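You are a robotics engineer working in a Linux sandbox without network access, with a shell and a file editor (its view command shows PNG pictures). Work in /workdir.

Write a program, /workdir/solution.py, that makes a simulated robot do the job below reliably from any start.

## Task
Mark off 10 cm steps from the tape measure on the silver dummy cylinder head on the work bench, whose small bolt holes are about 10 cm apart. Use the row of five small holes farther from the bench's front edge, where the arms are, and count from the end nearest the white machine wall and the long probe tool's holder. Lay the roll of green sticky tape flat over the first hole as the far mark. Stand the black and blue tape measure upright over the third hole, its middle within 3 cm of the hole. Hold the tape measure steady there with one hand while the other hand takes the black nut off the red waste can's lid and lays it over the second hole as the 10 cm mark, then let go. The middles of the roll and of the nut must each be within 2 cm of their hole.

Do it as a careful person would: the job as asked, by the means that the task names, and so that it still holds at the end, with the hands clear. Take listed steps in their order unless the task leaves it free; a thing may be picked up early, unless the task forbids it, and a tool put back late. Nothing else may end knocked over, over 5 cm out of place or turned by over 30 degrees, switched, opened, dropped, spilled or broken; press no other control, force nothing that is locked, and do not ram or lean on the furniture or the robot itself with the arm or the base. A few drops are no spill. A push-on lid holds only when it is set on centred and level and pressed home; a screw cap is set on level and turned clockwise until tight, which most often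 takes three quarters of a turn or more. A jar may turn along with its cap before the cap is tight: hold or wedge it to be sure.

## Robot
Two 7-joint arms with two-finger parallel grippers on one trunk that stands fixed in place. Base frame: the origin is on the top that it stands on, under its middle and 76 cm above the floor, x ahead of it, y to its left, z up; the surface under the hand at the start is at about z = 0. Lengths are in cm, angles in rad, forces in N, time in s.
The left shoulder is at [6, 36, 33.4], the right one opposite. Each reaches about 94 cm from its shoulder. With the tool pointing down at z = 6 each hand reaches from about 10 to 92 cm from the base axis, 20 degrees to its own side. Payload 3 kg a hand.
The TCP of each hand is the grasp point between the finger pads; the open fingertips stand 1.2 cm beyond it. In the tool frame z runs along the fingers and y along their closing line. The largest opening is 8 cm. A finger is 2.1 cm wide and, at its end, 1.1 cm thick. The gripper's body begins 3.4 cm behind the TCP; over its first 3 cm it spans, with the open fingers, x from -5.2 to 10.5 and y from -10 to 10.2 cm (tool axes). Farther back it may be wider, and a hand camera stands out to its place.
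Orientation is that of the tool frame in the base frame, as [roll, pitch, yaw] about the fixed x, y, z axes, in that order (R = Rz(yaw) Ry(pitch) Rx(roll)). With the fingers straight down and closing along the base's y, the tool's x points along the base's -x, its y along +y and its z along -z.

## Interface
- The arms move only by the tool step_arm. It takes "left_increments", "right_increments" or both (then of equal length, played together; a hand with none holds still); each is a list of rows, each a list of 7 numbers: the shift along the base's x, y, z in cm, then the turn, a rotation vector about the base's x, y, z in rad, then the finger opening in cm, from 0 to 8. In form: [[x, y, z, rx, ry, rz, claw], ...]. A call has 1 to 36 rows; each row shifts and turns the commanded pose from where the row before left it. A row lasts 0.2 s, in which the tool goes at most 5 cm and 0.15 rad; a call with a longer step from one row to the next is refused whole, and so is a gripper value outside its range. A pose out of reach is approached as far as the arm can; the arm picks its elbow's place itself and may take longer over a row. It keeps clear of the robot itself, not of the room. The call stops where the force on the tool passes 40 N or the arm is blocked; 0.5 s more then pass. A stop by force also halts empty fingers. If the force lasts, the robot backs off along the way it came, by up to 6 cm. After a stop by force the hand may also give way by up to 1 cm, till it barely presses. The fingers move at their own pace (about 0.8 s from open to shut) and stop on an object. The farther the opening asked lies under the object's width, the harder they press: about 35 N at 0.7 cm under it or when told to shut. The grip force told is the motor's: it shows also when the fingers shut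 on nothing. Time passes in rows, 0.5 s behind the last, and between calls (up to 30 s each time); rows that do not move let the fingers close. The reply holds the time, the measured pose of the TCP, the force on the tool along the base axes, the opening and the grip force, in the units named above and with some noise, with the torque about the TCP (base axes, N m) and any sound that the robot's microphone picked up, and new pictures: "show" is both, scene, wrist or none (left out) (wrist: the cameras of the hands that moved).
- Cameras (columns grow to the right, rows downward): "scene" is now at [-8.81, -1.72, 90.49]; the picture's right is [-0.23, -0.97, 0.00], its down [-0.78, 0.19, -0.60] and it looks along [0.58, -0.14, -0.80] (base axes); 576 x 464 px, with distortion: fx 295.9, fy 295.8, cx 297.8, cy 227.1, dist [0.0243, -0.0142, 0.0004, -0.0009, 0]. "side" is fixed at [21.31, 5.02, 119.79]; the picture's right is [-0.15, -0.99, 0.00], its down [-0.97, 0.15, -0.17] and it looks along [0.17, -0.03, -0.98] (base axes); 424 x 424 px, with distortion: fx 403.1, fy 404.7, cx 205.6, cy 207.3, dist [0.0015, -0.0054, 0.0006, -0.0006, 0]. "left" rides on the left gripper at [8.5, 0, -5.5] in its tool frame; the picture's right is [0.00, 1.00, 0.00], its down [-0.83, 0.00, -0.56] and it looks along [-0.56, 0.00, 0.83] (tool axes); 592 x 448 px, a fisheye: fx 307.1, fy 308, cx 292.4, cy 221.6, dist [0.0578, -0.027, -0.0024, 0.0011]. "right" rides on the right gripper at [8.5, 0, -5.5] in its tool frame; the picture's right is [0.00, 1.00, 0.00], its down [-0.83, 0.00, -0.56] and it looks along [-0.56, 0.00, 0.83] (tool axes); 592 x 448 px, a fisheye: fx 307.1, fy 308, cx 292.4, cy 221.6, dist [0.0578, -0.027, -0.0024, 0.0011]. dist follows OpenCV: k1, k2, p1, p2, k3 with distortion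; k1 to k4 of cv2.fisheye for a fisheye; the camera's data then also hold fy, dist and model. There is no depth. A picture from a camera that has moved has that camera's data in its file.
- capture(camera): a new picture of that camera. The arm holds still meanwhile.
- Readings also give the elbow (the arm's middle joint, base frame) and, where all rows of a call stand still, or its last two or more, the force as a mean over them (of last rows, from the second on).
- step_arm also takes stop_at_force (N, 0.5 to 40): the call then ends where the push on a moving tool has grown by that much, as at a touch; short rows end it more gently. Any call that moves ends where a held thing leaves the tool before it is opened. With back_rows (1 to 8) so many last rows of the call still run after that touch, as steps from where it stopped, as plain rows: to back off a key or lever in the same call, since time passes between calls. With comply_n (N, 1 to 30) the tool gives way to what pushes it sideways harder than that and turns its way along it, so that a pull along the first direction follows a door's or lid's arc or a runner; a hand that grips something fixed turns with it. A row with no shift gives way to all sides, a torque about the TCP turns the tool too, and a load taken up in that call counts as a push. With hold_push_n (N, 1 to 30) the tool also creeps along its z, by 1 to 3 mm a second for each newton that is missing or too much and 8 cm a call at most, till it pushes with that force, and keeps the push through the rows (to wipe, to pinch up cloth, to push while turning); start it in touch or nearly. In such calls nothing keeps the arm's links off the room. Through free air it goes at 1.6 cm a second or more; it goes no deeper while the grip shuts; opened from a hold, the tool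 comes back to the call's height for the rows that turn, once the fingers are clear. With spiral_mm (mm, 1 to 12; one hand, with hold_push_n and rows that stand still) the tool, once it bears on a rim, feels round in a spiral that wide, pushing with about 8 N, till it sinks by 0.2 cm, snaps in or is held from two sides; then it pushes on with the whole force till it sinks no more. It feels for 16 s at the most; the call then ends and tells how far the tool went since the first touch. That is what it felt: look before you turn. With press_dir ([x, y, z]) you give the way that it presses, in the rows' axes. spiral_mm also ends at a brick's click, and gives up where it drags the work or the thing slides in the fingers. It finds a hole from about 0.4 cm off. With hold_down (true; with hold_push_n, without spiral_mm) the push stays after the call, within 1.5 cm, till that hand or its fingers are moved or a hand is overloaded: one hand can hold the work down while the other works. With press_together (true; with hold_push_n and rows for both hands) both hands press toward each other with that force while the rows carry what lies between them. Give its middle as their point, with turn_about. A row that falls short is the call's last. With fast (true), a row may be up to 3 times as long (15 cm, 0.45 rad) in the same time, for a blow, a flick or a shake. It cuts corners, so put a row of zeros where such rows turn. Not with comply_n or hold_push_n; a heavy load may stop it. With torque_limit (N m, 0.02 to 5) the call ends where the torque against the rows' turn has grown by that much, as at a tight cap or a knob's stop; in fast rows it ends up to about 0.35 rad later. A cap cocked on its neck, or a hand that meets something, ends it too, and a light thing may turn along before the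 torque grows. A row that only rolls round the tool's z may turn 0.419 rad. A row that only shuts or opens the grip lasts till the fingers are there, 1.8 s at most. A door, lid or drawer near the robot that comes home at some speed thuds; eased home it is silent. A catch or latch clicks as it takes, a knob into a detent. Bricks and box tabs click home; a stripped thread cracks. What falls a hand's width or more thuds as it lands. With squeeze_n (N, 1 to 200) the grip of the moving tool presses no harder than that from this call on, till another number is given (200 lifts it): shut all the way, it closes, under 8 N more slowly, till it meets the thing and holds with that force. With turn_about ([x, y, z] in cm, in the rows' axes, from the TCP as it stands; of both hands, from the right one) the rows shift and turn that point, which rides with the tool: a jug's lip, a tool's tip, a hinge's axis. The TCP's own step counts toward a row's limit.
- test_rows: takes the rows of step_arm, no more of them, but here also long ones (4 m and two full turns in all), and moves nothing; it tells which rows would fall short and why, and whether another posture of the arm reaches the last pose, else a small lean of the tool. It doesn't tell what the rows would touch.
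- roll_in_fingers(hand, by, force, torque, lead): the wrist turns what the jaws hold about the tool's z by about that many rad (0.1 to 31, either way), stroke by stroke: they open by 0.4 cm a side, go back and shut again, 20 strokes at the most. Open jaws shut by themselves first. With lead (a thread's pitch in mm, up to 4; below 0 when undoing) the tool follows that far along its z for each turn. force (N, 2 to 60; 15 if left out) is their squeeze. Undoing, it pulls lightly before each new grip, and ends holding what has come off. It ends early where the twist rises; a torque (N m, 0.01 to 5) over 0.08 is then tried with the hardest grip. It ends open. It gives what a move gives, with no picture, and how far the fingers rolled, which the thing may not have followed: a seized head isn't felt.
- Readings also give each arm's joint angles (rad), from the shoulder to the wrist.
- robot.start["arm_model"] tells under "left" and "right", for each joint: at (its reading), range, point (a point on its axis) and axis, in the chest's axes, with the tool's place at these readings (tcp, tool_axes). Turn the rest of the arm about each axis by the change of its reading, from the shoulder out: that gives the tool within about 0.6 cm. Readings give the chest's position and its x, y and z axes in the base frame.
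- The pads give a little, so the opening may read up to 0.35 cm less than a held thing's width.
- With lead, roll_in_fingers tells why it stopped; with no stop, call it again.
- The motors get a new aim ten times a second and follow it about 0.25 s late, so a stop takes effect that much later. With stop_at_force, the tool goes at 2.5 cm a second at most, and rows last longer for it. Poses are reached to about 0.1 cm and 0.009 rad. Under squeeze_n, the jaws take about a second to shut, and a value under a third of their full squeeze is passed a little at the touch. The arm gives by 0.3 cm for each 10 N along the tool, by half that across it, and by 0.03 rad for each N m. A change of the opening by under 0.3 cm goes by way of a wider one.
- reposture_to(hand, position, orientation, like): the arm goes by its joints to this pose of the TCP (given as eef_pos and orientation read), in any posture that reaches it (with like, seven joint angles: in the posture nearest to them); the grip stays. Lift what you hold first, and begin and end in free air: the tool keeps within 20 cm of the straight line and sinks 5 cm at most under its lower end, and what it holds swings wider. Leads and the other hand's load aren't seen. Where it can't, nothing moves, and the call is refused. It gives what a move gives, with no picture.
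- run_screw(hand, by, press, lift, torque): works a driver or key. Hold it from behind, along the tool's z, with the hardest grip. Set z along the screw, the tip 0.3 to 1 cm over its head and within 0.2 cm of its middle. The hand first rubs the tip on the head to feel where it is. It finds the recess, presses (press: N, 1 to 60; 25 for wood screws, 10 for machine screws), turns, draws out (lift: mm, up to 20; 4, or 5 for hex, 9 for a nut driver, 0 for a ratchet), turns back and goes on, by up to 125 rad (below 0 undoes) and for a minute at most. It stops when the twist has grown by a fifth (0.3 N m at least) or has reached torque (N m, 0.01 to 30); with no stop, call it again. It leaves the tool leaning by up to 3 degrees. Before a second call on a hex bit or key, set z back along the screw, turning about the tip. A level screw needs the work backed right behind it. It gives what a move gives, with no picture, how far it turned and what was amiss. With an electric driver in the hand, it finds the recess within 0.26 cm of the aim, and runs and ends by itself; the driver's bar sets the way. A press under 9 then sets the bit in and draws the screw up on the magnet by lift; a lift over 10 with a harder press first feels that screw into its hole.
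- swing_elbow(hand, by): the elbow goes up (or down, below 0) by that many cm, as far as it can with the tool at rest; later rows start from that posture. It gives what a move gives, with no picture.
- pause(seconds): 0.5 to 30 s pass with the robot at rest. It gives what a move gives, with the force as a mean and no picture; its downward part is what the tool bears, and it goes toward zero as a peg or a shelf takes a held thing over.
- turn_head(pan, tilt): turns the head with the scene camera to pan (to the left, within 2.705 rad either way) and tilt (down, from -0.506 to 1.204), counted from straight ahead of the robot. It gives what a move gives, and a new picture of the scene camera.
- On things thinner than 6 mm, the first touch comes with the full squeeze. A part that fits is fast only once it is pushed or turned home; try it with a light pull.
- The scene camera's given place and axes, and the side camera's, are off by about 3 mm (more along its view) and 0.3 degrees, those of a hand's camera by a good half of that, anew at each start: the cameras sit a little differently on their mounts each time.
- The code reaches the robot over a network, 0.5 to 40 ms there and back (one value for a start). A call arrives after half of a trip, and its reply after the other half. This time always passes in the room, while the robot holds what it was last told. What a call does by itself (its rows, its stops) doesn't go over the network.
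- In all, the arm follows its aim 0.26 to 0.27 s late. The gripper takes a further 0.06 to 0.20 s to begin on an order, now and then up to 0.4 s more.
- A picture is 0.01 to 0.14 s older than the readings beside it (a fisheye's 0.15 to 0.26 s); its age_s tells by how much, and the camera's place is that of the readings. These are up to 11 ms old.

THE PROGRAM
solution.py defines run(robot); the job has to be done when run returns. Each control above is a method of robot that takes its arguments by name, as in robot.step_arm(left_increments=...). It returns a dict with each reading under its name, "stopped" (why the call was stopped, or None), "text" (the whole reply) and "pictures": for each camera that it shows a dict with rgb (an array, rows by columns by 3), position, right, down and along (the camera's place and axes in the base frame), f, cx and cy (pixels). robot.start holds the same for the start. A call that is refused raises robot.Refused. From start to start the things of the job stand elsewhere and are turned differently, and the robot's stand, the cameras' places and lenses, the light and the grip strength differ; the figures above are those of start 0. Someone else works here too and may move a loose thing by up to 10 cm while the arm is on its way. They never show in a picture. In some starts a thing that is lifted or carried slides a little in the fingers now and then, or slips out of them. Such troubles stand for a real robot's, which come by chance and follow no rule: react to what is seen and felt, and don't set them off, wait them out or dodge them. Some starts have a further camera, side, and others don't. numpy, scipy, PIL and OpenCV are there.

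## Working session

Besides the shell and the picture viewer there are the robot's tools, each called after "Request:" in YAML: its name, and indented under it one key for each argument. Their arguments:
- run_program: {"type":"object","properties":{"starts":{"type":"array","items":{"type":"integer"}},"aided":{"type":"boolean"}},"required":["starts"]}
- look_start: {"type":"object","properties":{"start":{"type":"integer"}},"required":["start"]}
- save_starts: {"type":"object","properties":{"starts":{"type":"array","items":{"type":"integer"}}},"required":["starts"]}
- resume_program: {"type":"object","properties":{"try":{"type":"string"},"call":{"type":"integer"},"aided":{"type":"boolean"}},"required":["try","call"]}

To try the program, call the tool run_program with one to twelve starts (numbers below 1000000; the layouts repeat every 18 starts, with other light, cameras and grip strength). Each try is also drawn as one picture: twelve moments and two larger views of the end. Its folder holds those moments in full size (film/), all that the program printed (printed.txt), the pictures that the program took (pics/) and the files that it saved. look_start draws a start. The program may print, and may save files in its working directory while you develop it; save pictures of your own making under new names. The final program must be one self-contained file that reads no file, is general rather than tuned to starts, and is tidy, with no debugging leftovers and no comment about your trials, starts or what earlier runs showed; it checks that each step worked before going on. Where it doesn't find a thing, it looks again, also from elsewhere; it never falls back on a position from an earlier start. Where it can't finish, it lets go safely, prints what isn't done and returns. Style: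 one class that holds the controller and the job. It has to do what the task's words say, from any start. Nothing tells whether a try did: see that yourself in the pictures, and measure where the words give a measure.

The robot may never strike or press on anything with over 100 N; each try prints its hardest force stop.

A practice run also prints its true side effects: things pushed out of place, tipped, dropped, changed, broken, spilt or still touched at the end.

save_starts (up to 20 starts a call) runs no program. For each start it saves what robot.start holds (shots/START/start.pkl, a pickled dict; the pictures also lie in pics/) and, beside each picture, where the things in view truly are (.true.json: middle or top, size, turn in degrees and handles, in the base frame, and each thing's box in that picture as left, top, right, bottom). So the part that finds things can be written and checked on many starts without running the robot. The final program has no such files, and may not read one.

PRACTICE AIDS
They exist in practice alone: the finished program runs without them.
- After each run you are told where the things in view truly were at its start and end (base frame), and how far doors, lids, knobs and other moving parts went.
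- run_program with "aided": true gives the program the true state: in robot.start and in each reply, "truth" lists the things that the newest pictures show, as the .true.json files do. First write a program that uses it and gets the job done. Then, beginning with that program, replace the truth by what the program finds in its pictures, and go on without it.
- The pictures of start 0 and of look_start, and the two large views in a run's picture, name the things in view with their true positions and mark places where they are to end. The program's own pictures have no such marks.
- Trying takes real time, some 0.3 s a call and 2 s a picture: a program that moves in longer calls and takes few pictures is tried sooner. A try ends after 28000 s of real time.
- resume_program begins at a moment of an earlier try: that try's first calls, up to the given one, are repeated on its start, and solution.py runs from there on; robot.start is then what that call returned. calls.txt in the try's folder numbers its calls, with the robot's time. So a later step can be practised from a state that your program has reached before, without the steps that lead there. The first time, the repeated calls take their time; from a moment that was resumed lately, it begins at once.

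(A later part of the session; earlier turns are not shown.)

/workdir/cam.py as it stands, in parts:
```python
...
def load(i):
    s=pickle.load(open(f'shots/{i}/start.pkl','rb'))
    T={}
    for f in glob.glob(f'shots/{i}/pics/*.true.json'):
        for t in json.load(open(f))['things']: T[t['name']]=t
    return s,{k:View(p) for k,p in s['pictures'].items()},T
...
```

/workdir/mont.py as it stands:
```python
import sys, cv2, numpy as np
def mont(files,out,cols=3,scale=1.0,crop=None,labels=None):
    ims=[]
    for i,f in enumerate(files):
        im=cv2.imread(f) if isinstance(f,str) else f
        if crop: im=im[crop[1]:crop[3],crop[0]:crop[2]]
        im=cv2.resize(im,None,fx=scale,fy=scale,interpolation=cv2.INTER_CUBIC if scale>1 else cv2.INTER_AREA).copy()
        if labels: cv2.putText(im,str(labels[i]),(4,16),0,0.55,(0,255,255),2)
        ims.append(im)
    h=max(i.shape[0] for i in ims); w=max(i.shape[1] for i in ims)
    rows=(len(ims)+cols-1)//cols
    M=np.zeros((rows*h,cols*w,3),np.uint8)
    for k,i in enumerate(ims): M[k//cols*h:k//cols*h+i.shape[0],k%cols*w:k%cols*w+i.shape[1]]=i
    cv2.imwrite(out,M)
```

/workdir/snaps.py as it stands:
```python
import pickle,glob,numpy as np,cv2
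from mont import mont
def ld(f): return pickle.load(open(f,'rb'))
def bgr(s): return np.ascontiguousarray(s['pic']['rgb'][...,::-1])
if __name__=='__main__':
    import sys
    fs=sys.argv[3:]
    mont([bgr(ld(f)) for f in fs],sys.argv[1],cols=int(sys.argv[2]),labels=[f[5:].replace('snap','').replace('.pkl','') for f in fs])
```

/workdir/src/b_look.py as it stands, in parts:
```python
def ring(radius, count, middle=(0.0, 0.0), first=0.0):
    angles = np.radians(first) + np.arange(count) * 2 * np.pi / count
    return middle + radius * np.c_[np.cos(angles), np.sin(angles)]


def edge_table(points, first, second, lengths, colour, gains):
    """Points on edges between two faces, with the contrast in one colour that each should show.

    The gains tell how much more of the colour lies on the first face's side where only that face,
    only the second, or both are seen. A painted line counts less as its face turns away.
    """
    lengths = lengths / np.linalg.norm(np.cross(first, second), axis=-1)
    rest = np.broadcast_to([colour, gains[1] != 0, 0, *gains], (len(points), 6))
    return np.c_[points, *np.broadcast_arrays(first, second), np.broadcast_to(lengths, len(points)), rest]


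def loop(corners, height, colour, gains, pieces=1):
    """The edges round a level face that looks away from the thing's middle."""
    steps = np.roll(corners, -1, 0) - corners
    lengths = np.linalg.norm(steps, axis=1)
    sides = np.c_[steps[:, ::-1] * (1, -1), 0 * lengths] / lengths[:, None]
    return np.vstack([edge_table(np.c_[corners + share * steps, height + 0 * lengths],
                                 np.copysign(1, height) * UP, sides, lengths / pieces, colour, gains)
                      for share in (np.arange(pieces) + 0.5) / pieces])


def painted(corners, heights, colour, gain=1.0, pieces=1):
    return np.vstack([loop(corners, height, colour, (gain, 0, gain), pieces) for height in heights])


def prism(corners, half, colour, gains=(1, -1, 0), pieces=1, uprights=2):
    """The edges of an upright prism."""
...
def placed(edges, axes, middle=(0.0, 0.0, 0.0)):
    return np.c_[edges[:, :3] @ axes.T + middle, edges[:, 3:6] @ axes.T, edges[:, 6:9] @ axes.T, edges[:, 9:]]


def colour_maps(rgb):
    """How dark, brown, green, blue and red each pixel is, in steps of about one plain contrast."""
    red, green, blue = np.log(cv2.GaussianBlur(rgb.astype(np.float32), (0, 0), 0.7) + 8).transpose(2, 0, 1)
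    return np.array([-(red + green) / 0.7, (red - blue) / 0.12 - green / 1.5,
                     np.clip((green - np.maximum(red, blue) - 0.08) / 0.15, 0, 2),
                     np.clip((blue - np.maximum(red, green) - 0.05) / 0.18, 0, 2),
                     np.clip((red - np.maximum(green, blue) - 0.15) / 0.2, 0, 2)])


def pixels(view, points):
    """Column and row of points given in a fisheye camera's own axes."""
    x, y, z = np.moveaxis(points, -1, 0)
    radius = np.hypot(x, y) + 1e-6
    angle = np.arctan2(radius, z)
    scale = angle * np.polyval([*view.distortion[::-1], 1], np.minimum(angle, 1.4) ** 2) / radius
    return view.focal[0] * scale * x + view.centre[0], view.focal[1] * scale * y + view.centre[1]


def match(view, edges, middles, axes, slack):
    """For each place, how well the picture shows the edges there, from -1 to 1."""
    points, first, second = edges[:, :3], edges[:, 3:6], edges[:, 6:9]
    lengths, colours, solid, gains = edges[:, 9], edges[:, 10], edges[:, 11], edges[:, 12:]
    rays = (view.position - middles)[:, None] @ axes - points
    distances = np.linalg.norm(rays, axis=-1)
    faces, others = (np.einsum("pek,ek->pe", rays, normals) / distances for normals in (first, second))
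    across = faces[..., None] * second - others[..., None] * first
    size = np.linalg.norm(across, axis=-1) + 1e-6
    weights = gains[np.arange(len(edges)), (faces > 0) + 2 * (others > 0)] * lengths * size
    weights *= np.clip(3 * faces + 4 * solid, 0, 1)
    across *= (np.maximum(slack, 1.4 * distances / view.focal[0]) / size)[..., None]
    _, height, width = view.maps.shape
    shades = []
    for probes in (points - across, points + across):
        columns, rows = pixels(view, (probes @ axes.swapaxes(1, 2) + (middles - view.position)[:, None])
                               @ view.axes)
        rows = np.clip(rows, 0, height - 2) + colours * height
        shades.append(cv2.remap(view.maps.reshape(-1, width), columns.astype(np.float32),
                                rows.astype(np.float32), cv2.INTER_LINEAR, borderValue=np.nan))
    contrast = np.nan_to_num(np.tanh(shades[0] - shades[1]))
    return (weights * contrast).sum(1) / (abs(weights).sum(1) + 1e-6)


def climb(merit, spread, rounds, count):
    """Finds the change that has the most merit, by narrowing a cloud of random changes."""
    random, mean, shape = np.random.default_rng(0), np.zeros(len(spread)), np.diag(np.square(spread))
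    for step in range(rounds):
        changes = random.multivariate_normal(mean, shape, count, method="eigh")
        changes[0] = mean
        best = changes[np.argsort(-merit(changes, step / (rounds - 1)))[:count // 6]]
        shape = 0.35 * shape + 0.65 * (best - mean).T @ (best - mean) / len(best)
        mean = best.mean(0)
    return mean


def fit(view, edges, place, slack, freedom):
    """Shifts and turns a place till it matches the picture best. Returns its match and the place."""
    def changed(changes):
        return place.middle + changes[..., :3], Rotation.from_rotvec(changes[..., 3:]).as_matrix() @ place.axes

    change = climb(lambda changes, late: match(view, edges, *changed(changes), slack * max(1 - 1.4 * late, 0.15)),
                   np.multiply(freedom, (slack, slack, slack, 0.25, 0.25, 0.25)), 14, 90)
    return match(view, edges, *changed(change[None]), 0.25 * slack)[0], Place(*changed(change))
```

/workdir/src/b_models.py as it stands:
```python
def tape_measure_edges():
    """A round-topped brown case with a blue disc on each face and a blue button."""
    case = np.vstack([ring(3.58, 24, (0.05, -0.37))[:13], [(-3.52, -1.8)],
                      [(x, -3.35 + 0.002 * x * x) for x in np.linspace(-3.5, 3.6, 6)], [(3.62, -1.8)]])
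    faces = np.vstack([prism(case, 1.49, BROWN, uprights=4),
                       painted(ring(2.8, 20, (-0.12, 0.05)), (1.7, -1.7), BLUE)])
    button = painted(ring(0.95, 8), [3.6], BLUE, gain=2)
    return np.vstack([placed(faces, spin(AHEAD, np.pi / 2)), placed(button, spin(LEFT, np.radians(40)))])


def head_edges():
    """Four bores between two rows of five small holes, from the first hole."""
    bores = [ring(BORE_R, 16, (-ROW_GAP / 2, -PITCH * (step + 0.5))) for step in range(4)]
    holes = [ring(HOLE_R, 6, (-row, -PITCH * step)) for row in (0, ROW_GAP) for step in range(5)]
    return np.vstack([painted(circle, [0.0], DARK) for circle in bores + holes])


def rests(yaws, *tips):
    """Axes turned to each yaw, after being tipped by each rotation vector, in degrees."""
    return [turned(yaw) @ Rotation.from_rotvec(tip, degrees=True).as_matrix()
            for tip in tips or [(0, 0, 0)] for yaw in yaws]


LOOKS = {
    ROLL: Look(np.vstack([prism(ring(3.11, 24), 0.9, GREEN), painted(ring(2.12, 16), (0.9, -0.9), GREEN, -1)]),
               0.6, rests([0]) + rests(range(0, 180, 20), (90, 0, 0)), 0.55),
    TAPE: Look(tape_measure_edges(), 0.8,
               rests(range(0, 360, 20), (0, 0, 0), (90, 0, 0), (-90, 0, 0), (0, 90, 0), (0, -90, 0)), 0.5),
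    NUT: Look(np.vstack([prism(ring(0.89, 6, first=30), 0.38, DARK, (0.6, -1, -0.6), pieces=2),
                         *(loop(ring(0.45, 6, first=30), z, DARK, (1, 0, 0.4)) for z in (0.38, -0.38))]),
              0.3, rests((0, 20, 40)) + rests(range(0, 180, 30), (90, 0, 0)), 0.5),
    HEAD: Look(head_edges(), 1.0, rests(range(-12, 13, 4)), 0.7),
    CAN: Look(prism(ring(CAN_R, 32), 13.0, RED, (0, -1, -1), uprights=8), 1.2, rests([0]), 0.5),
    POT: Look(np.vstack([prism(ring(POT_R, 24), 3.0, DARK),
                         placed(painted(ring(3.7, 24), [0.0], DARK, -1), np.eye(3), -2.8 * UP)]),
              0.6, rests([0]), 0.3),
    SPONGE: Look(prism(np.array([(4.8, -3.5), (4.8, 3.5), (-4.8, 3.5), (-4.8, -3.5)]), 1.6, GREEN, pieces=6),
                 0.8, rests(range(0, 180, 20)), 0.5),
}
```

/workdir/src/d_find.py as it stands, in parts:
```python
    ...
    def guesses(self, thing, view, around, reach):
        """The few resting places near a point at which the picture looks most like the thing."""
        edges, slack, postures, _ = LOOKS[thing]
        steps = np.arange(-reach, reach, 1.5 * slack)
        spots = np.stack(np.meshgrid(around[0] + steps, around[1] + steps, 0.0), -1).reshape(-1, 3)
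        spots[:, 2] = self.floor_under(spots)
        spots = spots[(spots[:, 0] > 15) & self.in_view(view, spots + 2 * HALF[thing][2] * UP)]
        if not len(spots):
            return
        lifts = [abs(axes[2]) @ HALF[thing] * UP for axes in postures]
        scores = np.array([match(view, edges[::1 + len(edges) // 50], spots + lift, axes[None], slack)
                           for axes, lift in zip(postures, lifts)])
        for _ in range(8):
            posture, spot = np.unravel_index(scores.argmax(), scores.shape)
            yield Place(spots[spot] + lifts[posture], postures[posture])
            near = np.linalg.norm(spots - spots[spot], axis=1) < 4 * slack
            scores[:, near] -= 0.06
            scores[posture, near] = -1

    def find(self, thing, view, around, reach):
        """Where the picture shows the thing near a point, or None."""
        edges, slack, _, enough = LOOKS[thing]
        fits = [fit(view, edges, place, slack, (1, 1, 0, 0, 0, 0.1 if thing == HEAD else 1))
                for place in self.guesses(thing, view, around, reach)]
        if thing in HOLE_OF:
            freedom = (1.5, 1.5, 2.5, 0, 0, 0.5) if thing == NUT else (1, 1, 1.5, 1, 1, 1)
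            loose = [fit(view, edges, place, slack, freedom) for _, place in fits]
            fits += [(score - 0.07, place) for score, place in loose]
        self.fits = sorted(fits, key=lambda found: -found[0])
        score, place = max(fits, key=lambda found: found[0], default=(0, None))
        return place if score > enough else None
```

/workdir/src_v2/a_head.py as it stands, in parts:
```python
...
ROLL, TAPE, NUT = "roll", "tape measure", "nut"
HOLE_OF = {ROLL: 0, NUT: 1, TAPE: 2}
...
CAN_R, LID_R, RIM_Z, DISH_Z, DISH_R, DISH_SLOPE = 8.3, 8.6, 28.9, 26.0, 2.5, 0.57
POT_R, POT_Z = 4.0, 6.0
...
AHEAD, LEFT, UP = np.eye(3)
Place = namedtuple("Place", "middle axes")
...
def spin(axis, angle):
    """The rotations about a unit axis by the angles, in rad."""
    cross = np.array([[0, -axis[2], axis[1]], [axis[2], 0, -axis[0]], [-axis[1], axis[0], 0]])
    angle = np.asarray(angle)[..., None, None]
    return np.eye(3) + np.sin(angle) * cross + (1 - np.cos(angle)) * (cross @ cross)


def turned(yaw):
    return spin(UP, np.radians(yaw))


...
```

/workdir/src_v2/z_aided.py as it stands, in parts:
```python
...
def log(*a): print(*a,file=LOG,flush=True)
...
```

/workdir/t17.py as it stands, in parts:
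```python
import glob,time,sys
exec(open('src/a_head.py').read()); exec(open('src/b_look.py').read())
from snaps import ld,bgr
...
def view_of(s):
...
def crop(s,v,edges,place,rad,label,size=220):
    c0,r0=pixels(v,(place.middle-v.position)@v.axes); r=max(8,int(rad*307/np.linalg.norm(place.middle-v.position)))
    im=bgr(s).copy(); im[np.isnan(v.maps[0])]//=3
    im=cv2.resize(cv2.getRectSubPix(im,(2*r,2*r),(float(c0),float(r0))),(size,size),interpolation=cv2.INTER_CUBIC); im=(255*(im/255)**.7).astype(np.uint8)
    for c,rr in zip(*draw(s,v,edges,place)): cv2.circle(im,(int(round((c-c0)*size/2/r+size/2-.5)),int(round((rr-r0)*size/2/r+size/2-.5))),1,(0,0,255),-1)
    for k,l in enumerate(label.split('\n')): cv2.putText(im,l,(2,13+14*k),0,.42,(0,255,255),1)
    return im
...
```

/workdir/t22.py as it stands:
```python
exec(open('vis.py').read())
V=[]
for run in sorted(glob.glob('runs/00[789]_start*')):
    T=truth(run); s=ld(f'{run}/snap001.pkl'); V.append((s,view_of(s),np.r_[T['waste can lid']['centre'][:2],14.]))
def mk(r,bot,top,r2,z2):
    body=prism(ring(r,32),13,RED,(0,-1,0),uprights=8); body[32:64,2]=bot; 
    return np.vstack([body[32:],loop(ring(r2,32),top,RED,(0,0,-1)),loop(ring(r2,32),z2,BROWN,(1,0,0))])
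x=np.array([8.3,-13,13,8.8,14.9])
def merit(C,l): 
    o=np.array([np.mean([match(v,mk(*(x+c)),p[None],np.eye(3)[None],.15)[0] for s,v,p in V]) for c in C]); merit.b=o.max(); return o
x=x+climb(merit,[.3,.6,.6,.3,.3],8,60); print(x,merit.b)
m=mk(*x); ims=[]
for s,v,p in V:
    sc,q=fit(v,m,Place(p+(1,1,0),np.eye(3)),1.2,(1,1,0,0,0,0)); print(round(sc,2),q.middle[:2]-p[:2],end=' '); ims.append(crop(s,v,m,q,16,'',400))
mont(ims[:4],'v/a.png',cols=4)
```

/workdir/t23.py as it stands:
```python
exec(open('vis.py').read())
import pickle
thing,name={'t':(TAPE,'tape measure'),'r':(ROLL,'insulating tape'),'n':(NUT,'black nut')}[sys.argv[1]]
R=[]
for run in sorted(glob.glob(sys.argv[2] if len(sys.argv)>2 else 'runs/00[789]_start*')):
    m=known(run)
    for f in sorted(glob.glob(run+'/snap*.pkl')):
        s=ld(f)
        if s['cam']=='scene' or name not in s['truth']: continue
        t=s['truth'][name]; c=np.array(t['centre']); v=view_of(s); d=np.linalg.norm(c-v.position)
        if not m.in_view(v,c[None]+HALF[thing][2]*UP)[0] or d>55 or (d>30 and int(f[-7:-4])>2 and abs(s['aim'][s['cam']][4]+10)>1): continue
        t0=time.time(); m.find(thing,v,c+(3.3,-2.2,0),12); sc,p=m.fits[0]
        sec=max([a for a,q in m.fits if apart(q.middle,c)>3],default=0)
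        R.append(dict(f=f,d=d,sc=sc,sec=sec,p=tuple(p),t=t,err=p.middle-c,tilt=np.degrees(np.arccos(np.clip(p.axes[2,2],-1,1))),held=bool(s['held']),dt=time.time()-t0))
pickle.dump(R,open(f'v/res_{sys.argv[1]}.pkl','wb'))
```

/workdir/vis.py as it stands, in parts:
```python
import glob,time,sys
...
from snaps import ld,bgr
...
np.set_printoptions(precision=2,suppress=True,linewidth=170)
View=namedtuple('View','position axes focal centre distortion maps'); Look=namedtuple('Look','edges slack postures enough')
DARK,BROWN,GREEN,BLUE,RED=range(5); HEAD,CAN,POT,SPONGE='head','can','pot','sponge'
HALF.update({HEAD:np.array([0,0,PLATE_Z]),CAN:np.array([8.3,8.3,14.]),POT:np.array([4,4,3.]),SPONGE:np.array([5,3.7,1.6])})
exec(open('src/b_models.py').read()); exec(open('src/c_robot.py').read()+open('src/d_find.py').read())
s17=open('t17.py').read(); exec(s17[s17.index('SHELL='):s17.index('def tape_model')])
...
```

View /workdir/v/t.png

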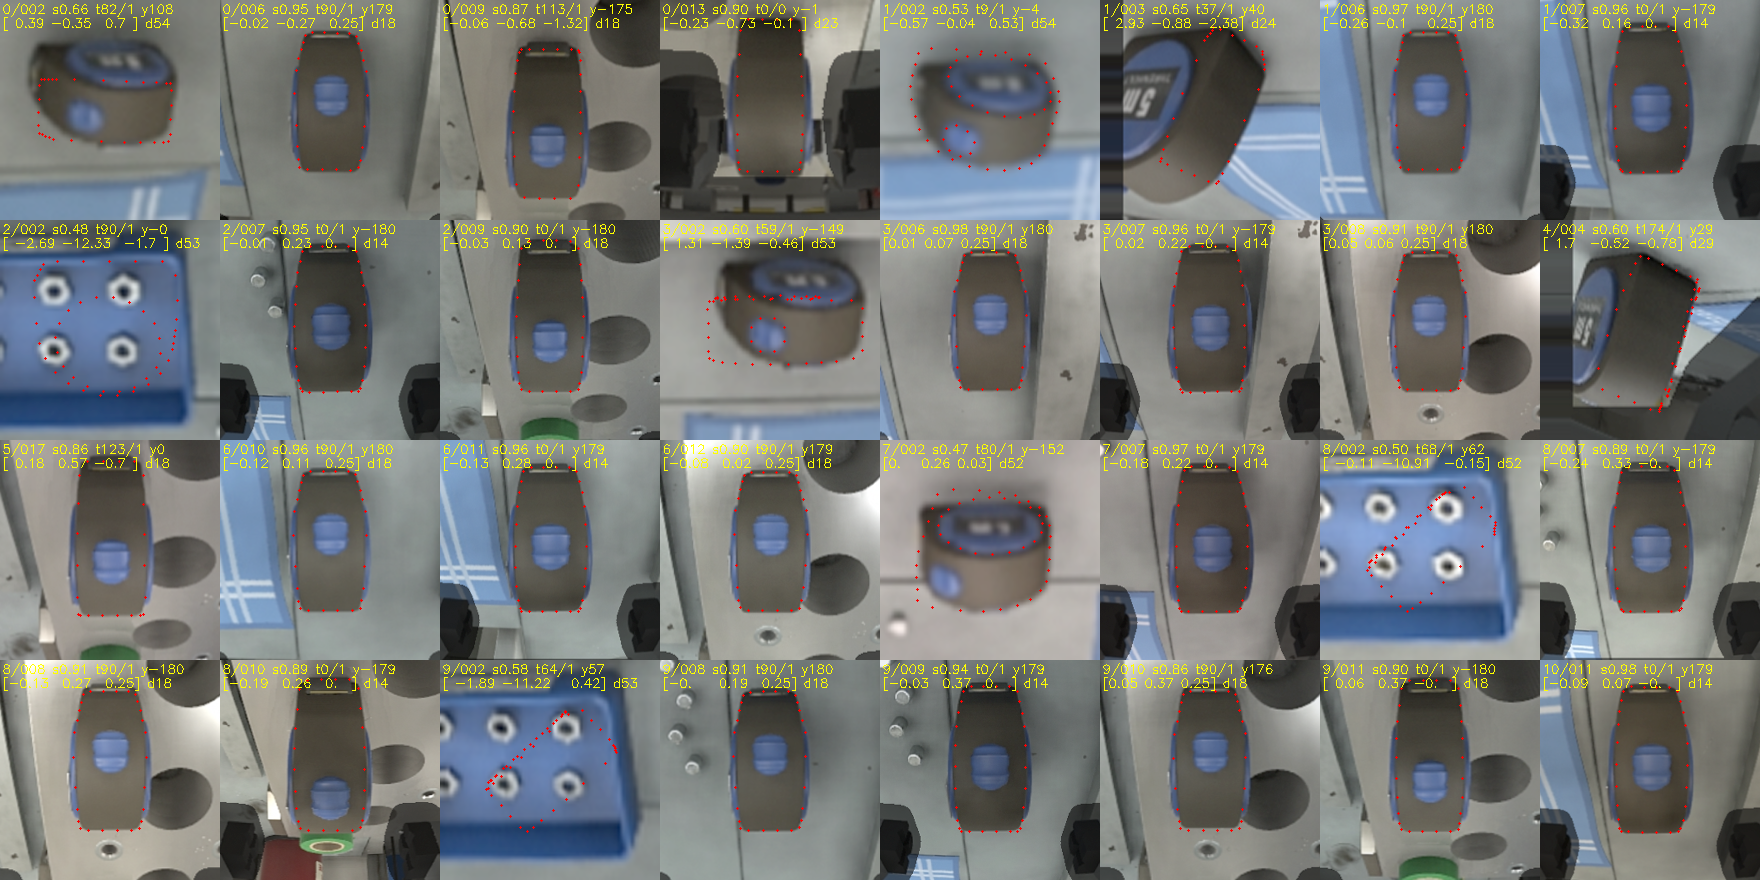

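View /workdir/v/r.png

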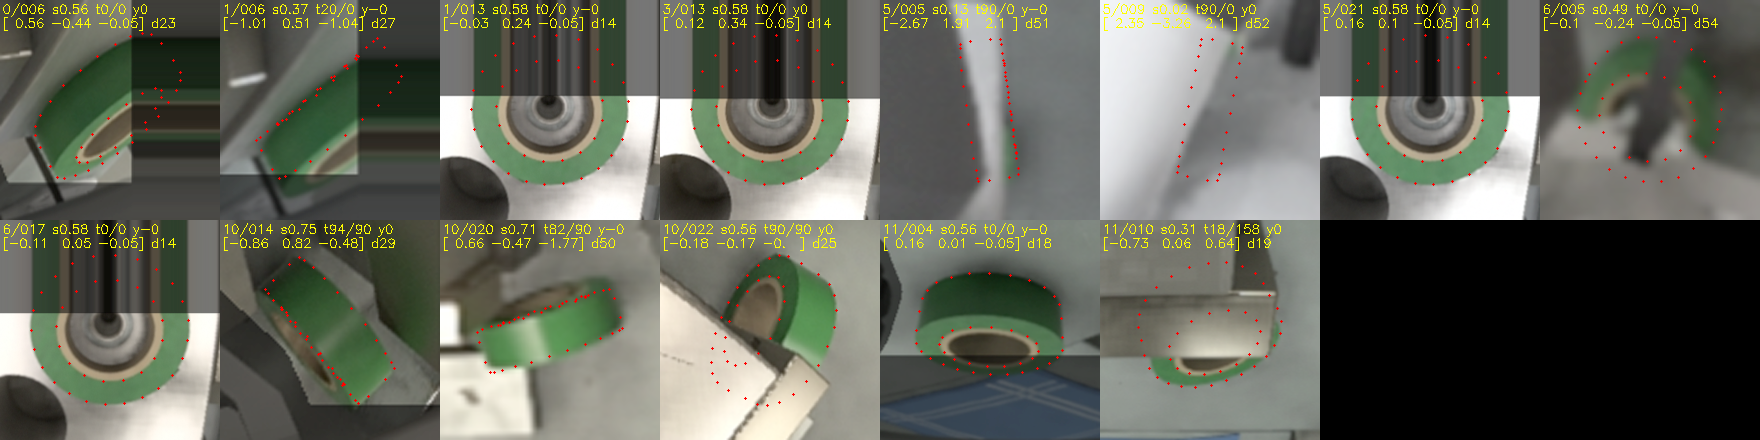

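View /workdir/v/a.png

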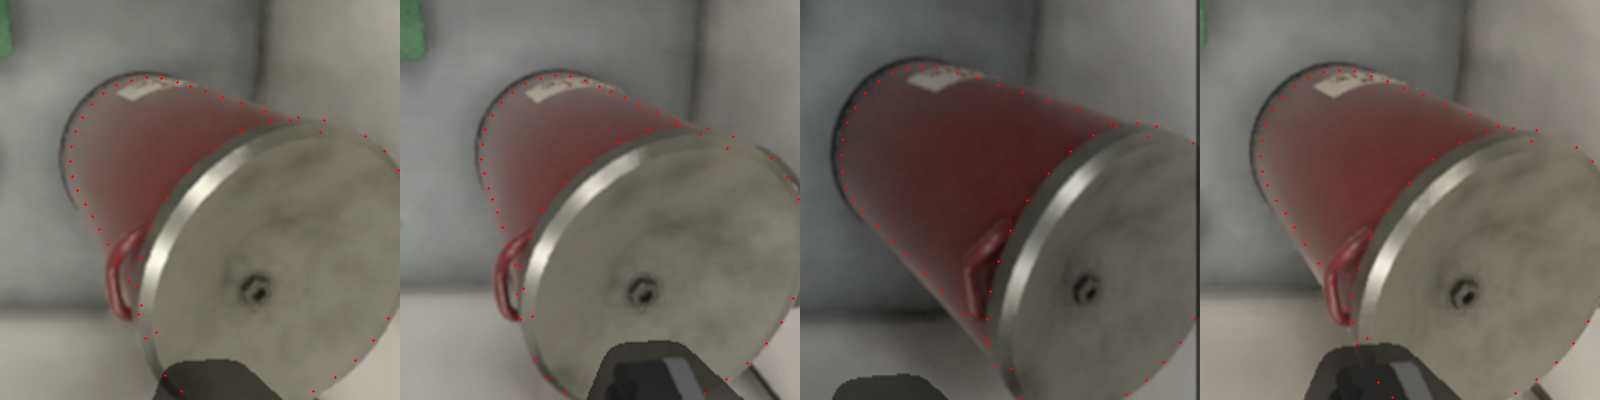

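```bash
cd /workdir && python3 - <<'E'
p='src/b_look.py'; s=open(p).read()
a=s.index('def edge_table'); b=s.index('def loop')
s=s[:a]+'''def edge_table(points, first, second, lengths, colour, gains, probe=1.0):
    """Points on edges between two faces, with the contrast in one colour that each should show.

    The gains tell how much more of the colour lies on the first face's side where only that face,
    only the second, or both are seen. With no probe to either side, the colour itself counts.
    """
    lengths = lengths / np.linalg.norm(np.cross(first, second), axis=-1)
    rest = np.broadcast_to([colour, probe, 0, *gains], (len(points), 6))
    return np.c_[points, *np.broadcast_arrays(first, second), np.broadcast_to(lengths, len(points)), rest]


def patches(points, normals, colour, weight):
    """Points on a surface that should show the colour."""
    normals = np.broadcast_to(normals, points.shape)
    return edge_table(points, normals, np.cross(normals, (0.5, 0.7, 0.3)), weight, colour, (1, 0, 1), 0.0)


'''+s[b:]
a=s.index('def colour_maps'); b=s.index('def pixels')
s=s[:a]+'''def colour_maps(rgb):
    """How dark, brown, green, blue and red each pixel is, in steps of about one plain contrast."""
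    light = np.log(cv2.GaussianBlur(rgb.astype(np.float32), (0, 0), 0.7) + 8)
    red, green, blue = np.moveaxis(light, -1, 0)
    grey = np.ptp(light, axis=-1) < 0.25
    red, blue = (shade - np.median((shade - green)[grey]) for shade in (red, blue))
    tints = [(red - blue - 0.1) / 0.08, (green - np.maximum(red, blue) - 0.22) / 0.1,
             (blue - np.maximum(red, green) - 0.17) / 0.1, (red - green - 0.14) / 0.07]
    return np.array([-(red + green) / 0.7, *np.clip(tints, -1.5, 1.5)])


'''+s[b:]
s=s.replace("lengths, colours, solid, gains =","lengths, colours, probe, gains =").replace("np.clip(3 * faces + 4 * solid, 0, 1)","np.where(gains[:, 2] != 0, 1, np.clip(3 * faces, 0, 1))")
s=s.replace("(np.maximum(slack, 1.4 * distances / view.focal[0]) / size)","(probe * np.maximum(slack, 1.4 * distances / view.focal[0]) / size)").replace("shades[0] - shades[1]","shades[0] - probe * shades[1]")
open(p,'w').write(s)
p='src/b_models.py'; s=open(p).read()
s=s.replace('''                       painted(ring(2.8, 20, (-0.12, 0.05)), (1.7, -1.7), BLUE)])
''','''                       painted(ring(2.8, 20, (-0.12, 0.05)), (1.7, -1.7), BLUE),
                       patches(band[:, :3], band[:, 6:9], BROWN, band[:, 9])])
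''').replace('''    faces = np.vstack([prism''','''    band = np.delete(loop(case, 0.0, BROWN, (0, 0, 0)), [2, 3, 4], 0)
    faces = np.vstack([prism''')
open(p,'w').write(s)
E
export OMP_NUM_THREADS=1; (python3 t22.py; python3 t23.py n; python3 t24.py n 30) > m1.txt 2>&1 & (python3 t23.py t; python3 t24.py t 60) > m2.txt 2>&1; wait; cat m1.txt m2.txt
```

```text
[  8.34 -14.02  12.3    8.48  14.23] 0.5012941445476753
0.52 [ 0.27 -0.21] 0.53 [-0.12 -0.3 ] 0.71 [0.08 0.36] 0.67 [-0.22 -0.12] 0.71 [-0.04 -0.03] 0.61 [0.25 0.  ] 0.56 [ 0.04 -0.16] 0.65 [ 0.2  -0.21] 0.67 [ 0.25 -0.36] 0.59 [-0.06  0.12] 0.74 [ 0.07 -0.09] 0.61 [-0.16 -0.02] 0.73 [-0.05 -0.22] 0.7 [ 0.2  -0.08] 0.59 [-0.05 -0.26] 0.58 [-0.04 -0.19] 0.64 [ 0.24 -0.35] 0.58 [-0.11  0.13] 0 18 48 ok 42 bad 22 score [0.57 0.69 0.9 ] false [0.62 0.82 0.85] mean [-0.08  0.02  0.02] sd [0.14 0.24 0.45] yaw sd 15.5 dt 1.3
18 25 19 ok 12 bad 10 score [0.62 0.8  0.86] false [0.58 0.74 0.76] mean [-0.05  0.06  0.01] sd [0.16 0.15 0.03] yaw sd 12.1 dt 1.3
25 36 20 ok 17 bad 3 score [0.72 0.77 0.82] false [0.78 0.83 0.84] mean [-0.12 -0.2   0.  ] sd [0.14 0.17 0.  ] yaw sd 4.3 dt 1.5
36 60 12 ok 3 bad 10 score [0.84 0.84 0.84] false [0.77 0.84 0.84] mean [-0.14  0.01  0.13] sd [0.12 0.41 0.19] yaw sd 5.7 dt 1.6
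0 18 47 ok 46 bad 9 score [0.56 0.67 0.88] false [0.33 0.44 0.5 ] mean [-0.08  0.15  0.01] sd [0.62 0.19 0.3 ] yaw sd 27.7 dt 3.2
18 25 46 ok 44 bad 8 score [0.45 0.8  0.9 ] false [0.27 0.44 0.61] mean [-0.02  0.1  -0.13] sd [0.35 0.3  0.38] yaw sd 34.1 dt 3.3
25 36 3 ok 2 bad 2 score [0.59 0.6  0.63] false [0.57 0.67 0.7 ] mean [ 1.26 -0.58 -0.16] sd [0.76 0.64 0.16] yaw sd 103.0 dt 3.1
36 60 28 ok 25 bad 5 score [0.61 0.65 0.67] false [0.26 0.47 0.57] mean [-0.07  0.06 -0.13] sd [0.29 0.25 0.45] yaw sd 2.0 dt 3.3
```

View /workdir/v/t.png

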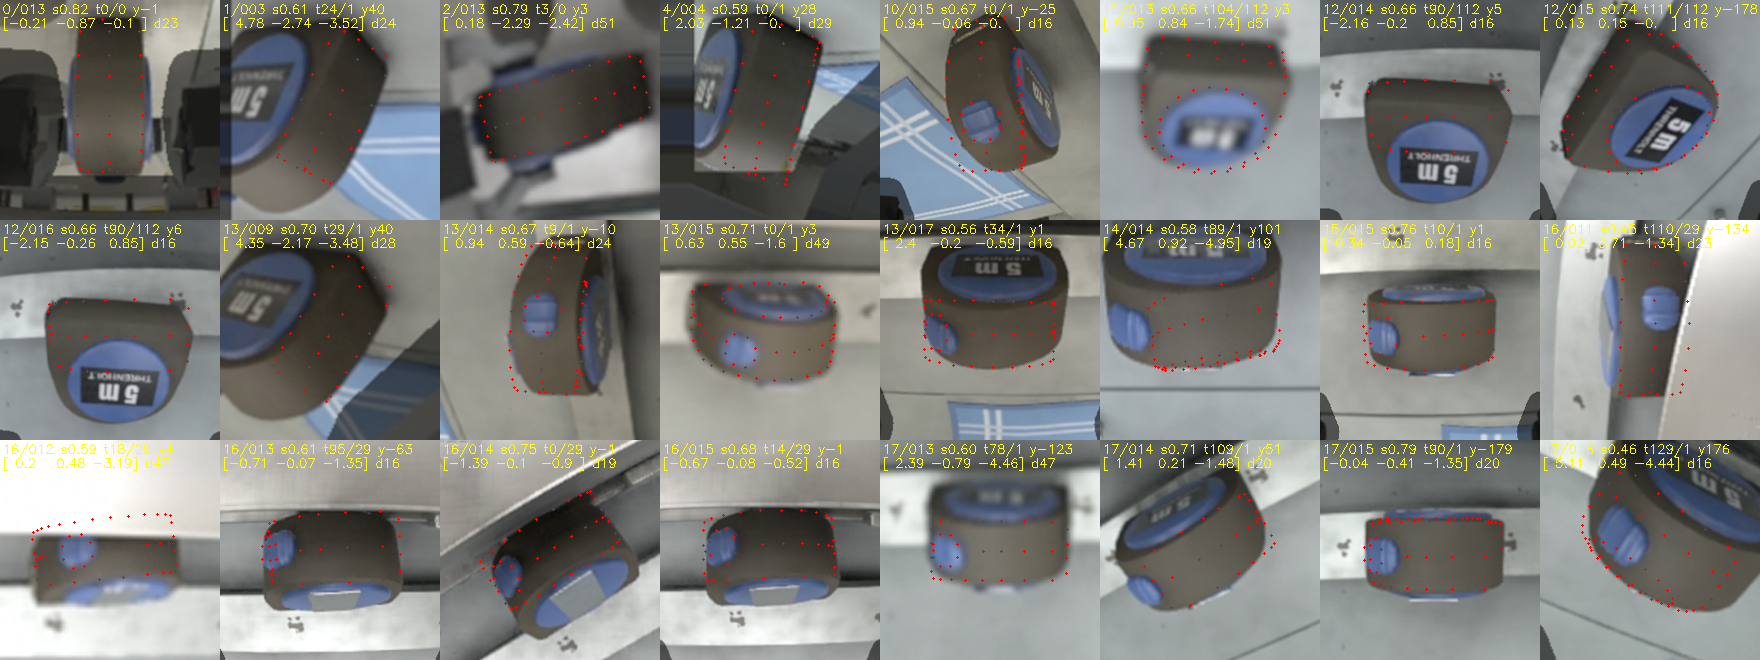

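```bash
cd /workdir && cat > t25.py <<'E'
exec(open('vis.py').read())
import pickle
R=pickle.load(open('v/res_t.pkl','rb')); E=LOOKS[TAPE].edges; ims=[]
for r in R:
    t=r['t']
    if np.linalg.norm(r['err'])>.8 or abs(r['tilt']-t['tilt'])>8:
        s=ld(r['f']); v=view_of(s)
        sc,p=max((fit(v,E,Place(np.array(t['centre']),turned(t['yaw'])@spin(AHEAD,np.radians(k*t['tilt']))),.3,[1,1,1,.2,.2,.2]) for k in(1,-1)),key=lambda x:x[0])
        sc=match(v,E,p.middle[None],p.axes[None],.2)[0]
        print(r['f'][14:-4],'%.2f/%.2f'%(r['sc'],sc),end='; ')
        if r['f'][14:16] in('12','13','16','17') and len(ims)<8 and r['d']<22:
            s['pic']['rgb']=np.nan_to_num(np.stack([v.maps[1],v.maps[0]*0,v.maps[3]],-1)*80+125).astype(np.uint8); ims.append(crop(s,v,E,p,6,r['f'][14:-4]))
mont(ims,'v/a.png',cols=8)
E
export OMP_NUM_THREADS=1; python3 t25.py
```

```text
0/snap013 0.82/0.82; 1/snap003 0.61/0.63; 2/snap013 0.79/0.85; 4/snap004 0.59/0.55; 10/snap015 0.67/0.81; 12/snap013 0.66/0.73; 12/snap014 0.66/0.83; 12/snap016 0.66/0.83; 13/snap009 0.70/0.73; 13/snap014 0.67/0.76; 13/snap015 0.71/0.74; 13/snap017 0.56/0.74; 14/snap014 0.58/0.73; 15/snap015 0.76/0.80; 16/snap011 0.45/0.63; 16/snap012 0.59/0.62; 16/snap013 0.61/0.65; 16/snap014 0.75/0.72; 16/snap015 0.68/0.64; 17/snap013 0.60/0.62; 17/snap014 0.71/0.67; 17/snap015 0.79/0.84; 17/snap016 0.46/0.74; 
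```

View /workdir/v/a.png

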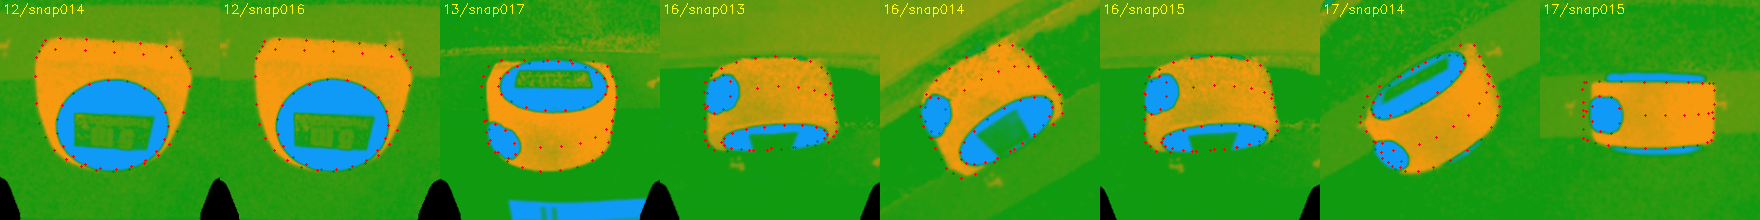

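View /workdir/v/n.png

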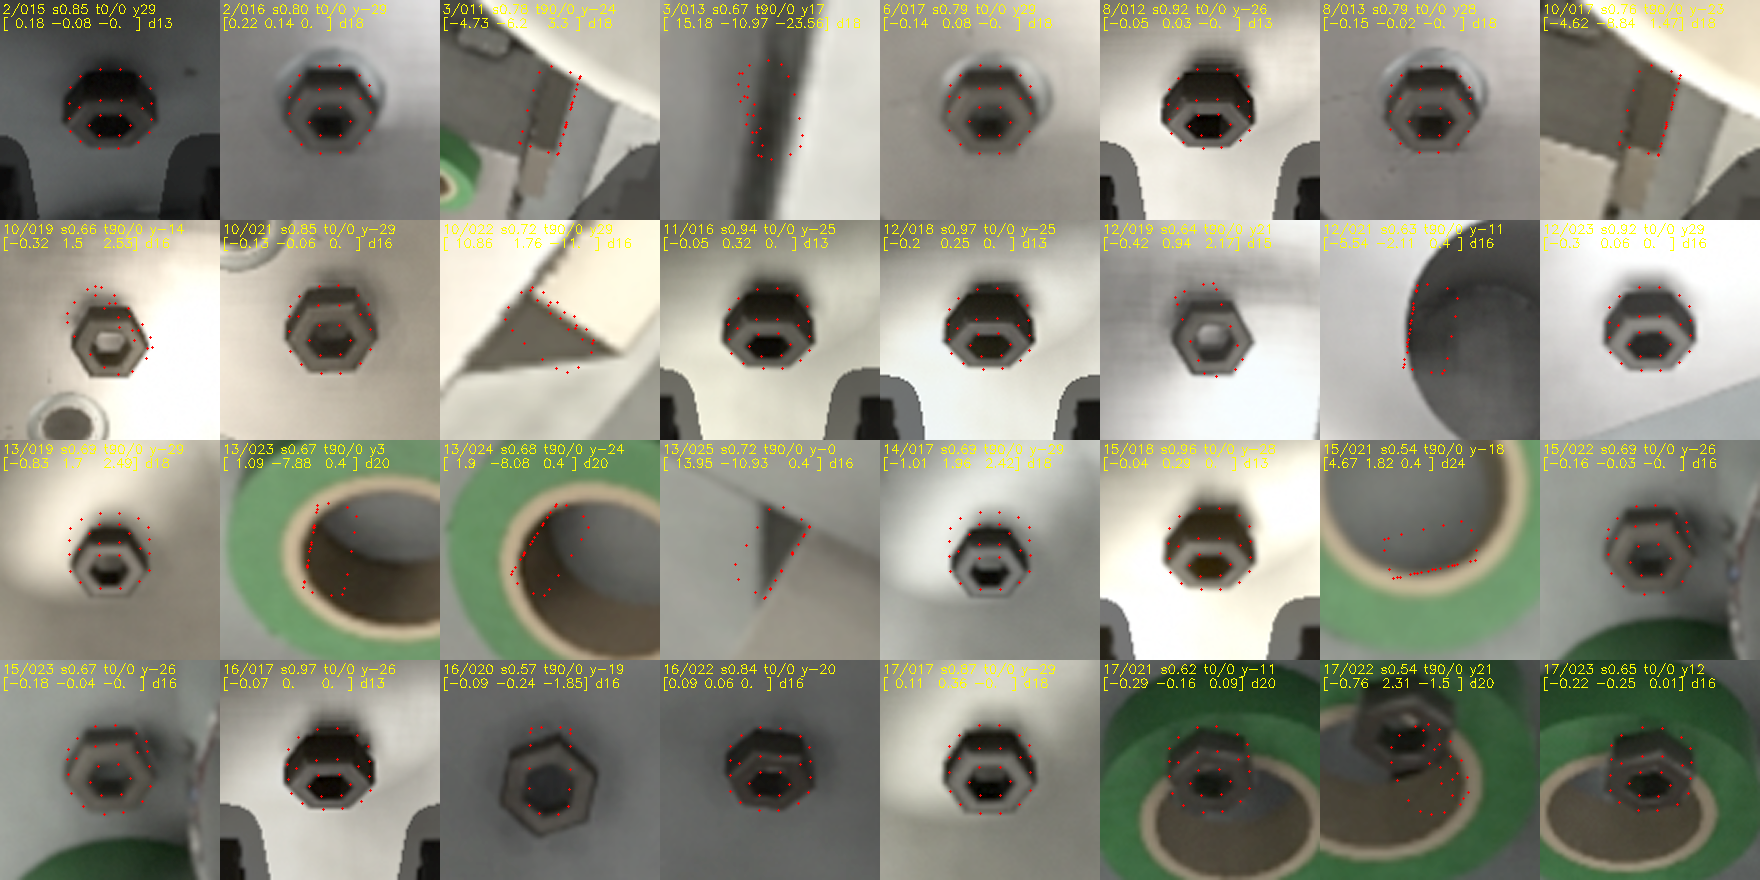

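```bash
cd /workdir && python3 - <<'E'
p='src/b_look.py'; s=open(p).read()
s=s.replace('''    return np.array([-(red + green) / 0.7, *np.clip(tints, -1.5, 1.5)])
''','''    tints = np.clip(tints, -1.5, 1.5)
    return np.array([-(red + green) / 0.7, *tints, np.maximum(tints[0], tints[2] - 0.3)])
''')
a=s.index('def climb')
s=s[:a]+'''def climb(merit, spread, rounds, count):
    """Finds the change with the most merit by narrowing a cloud that spans the rows of spread."""
    random, mean, shape = np.random.default_rng(0), np.zeros(len(spread)), np.eye(len(spread))
    for step in range(rounds):
        changes = random.multivariate_normal(mean, shape, count, method="eigh")
        changes[0] = mean
        best = changes[np.argsort(-merit(changes @ spread, step / (rounds - 1)))[:count // 6]]
        shape = 0.35 * shape + 0.65 * (best - mean).T @ (best - mean) / len(best)
        mean = best.mean(0)
    return mean @ spread


def fit(view, look, place, loose):
    """Slides and turns a place till the picture shows the thing best. Returns its match and the place.

    A loose place may also come nearer to the camera or go farther, and tip if the thing can.
    """
    def changed(changes):
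        return place.middle + changes[..., :3], Rotation.from_rotvec(changes[..., 3:]).as_matrix() @ place.axes

    def merit(changes, late):
        return match(view, look.edges, *changed(changes), look.slack * max(1 - 1.3 * late, 0.15))

    spread = np.diag([look.slack, look.slack, 0, 0, 0, look.turn])
    if loose:
        spread[2, :3] = 0.08 * (view.position - place.middle)
        spread[3, 3] = spread[4, 4] = look.tip
    change = climb(merit, spread, 18 if loose else 12, 120 if loose else 60)
    return match(view, look.edges, *changed(change[None]), 0.25 * look.slack)[0], Place(*changed(change))
'''
open(p,'w').write(s)
p='src/b_models.py'; s=open(p).read()
s=s.replace("prism(case, 1.49, BROWN, uprights=4)","prism(case, 1.55, CASE, uprights=4)")
a=s.index('LOOKS = {')
s=s[:a]+'''LOOKS = {
    ROLL: Look(np.vstack([prism(ring(3.11, 24), 0.9, GREEN), painted(ring(2.12, 16), (0.9, -0.9), GREEN, -1)]),
               rests([0]) + rests(range(0, 180, 20), (90, 0, 0)), slack=0.6, turn=0.2, tip=0.3, enough=0.55),
    TAPE: Look(tape_measure_edges(),
               rests(range(0, 360, 20), (0, 0, 0), (90, 0, 0), (-90, 0, 0), (0, 90, 0), (0, -90, 0)),
               slack=0.8, turn=0.2, tip=0.3, enough=0.5),
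    NUT: Look(np.vstack([prism(ring(0.89, 6, first=30), 0.38, DARK, (0.6, -1, -0.6), pieces=4),
                         loop(ring(0.45, 6, first=30), 0.38, DARK, (1.3, 0, 0.5), pieces=3)]),
              rests((0, 20, 40)), slack=0.3, turn=0.3, tip=0, enough=0.5),
    HEAD: Look(head_edges(), rests(range(-12, 13, 4)), slack=1.0, turn=0.03, tip=0, enough=0.88),
    CAN: Look(np.vstack([prism(ring(CAN_R, 32), 14.0, RED, (0, -1, 0), uprights=8),
                         loop(ring(8.5, 32), 12.3, RED, (0, 0, -1)), loop(ring(8.5, 32), 14.2, BROWN, (1, 0, 0))]),
              rests([0]), slack=1.2, turn=0, tip=0, enough=0.35),
    POT: Look(np.vstack([prism(ring(POT_R, 24), 3.0, DARK),
                         placed(painted(ring(3.7, 24), [0.0], DARK, -1), np.eye(3), -2.8 * UP)]),
              rests([0]), slack=0.6, turn=0, tip=0, enough=0.27),
    SPONGE: Look(prism(np.array([(4.8, -3.5), (4.8, 3.5), (-4.8, 3.5), (-4.8, -3.5)]), 1.6, GREEN, pieces=6),
                 rests(range(0, 180, 20)), slack=0.8, turn=0.2, tip=0, enough=0.42),
}
'''
open(p,'w').write(s)
p='src/d_find.py'; s=open(p).read()
s=s.replace("edges, slack, postures, _ = LOOKS[thing]","edges, postures, slack = LOOKS[thing][:3]")
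a=s.index('    def find')
s=s[:a]+'''    def find(self, thing, view, around, reach):
        """Where the picture shows the thing near a point, or None."""
        def fitted(place, loose):
            score, place = fit(view, LOOKS[thing], place, loose)
            return score - 0.07 * loose, place

        fits = sorted((fitted(place, loose) for place in self.guesses(thing, view, around, reach)
                       for loose in range(1 + (thing in HOLE_OF))), key=lambda found: -found[0])
        if thing in HOLE_OF:
            fits += [fitted(place, True) for _, place in fits[:3]]
        self.fits = sorted(fits, key=lambda found: -found[0])
        score, place = max(fits, key=lambda found: found[0], default=(0, None))
        return place if score > LOOKS[thing].enough else None
'''
open(p,'w').write(s)
p='vis.py'; s=open(p).read()
s=s.replace("'edges slack postures enough'","'edges postures slack turn tip enough'").replace("DARK,BROWN,GREEN,BLUE,RED=range(5)","DARK,BROWN,GREEN,BLUE,RED,CASE=range(6)")
open(p,'w').write(s)
p='t23.py'; s=open(p).read()
s=s.replace("        t0=time.time(); m.find","        u=pixels(v,(c-v.position)@v.axes)\n        if abs(u[0]-296)>220 or u[1]<40 or (thing==TAPE and s['held']): continue\n        t0=time.time(); m.find")
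open(p,'w').write(s)
E
export OMP_NUM_THREADS=1; (python3 t23.py n; python3 t24.py n 60) > m1.txt 2>&1 & (python3 t23.py t; python3 t24.py t 60) > m2.txt 2>&1; wait; cat m1.txt m2.txt
```

```text
0 18 48 ok 47 bad 3 score [0.64 0.78 0.89] false [0.43 0.55 0.61] mean [-0.06  0.01 -0.  ] sd [0.13 0.2  0.02] yaw sd 4.6 dt 1.7
18 25 19 ok 18 bad 5 score [0.62 0.74 0.86] false [0.39 0.47 0.53] mean [-0.05  0.01  0.02] sd [0.13 0.16 0.05] yaw sd 5.9 dt 1.7
25 36 20 ok 20 bad 0 score [0.72 0.77 0.81] false [0.64 0.68 0.71] mean [-0.11 -0.16  0.  ] sd [0.16 0.17 0.  ] yaw sd 4.0 dt 1.8
36 60 10 ok 6 bad 5 score [0.43 0.51 0.72] false [0.53 0.64 0.82] mean [-0.14 -0.08  0.  ] sd [0.18 0.25 0.  ] yaw sd 11.4 dt 1.8
0 18 47 ok 47 bad 3 score [0.67 0.72 0.83] false [0.3  0.49 0.56] mean [-0.01  0.19 -0.07] sd [0.37 0.16 0.26] yaw sd 25.9 dt 3.7
18 25 38 ok 38 bad 6 score [0.65 0.71 0.79] false [0.31 0.41 0.58] mean [ 0.    0.2  -0.15] sd [0.3  0.24 0.4 ] yaw sd 2.3 dt 3.9
25 36 1 ok 1 bad 0 score [0.79 0.79 0.79] false [0.58 0.58 0.58] mean [ 0.59  0.12 -0.67] sd [0. 0. 0.] yaw sd 0.0 dt 3.1
36 60 26 ok 18 bad 9 score [0.74 0.75 0.78] false [0.64 0.68 0.72] mean [-0.07  0.05 -0.09] sd [0.22 0.2  0.37] yaw sd 1.6 dt 3.8
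```

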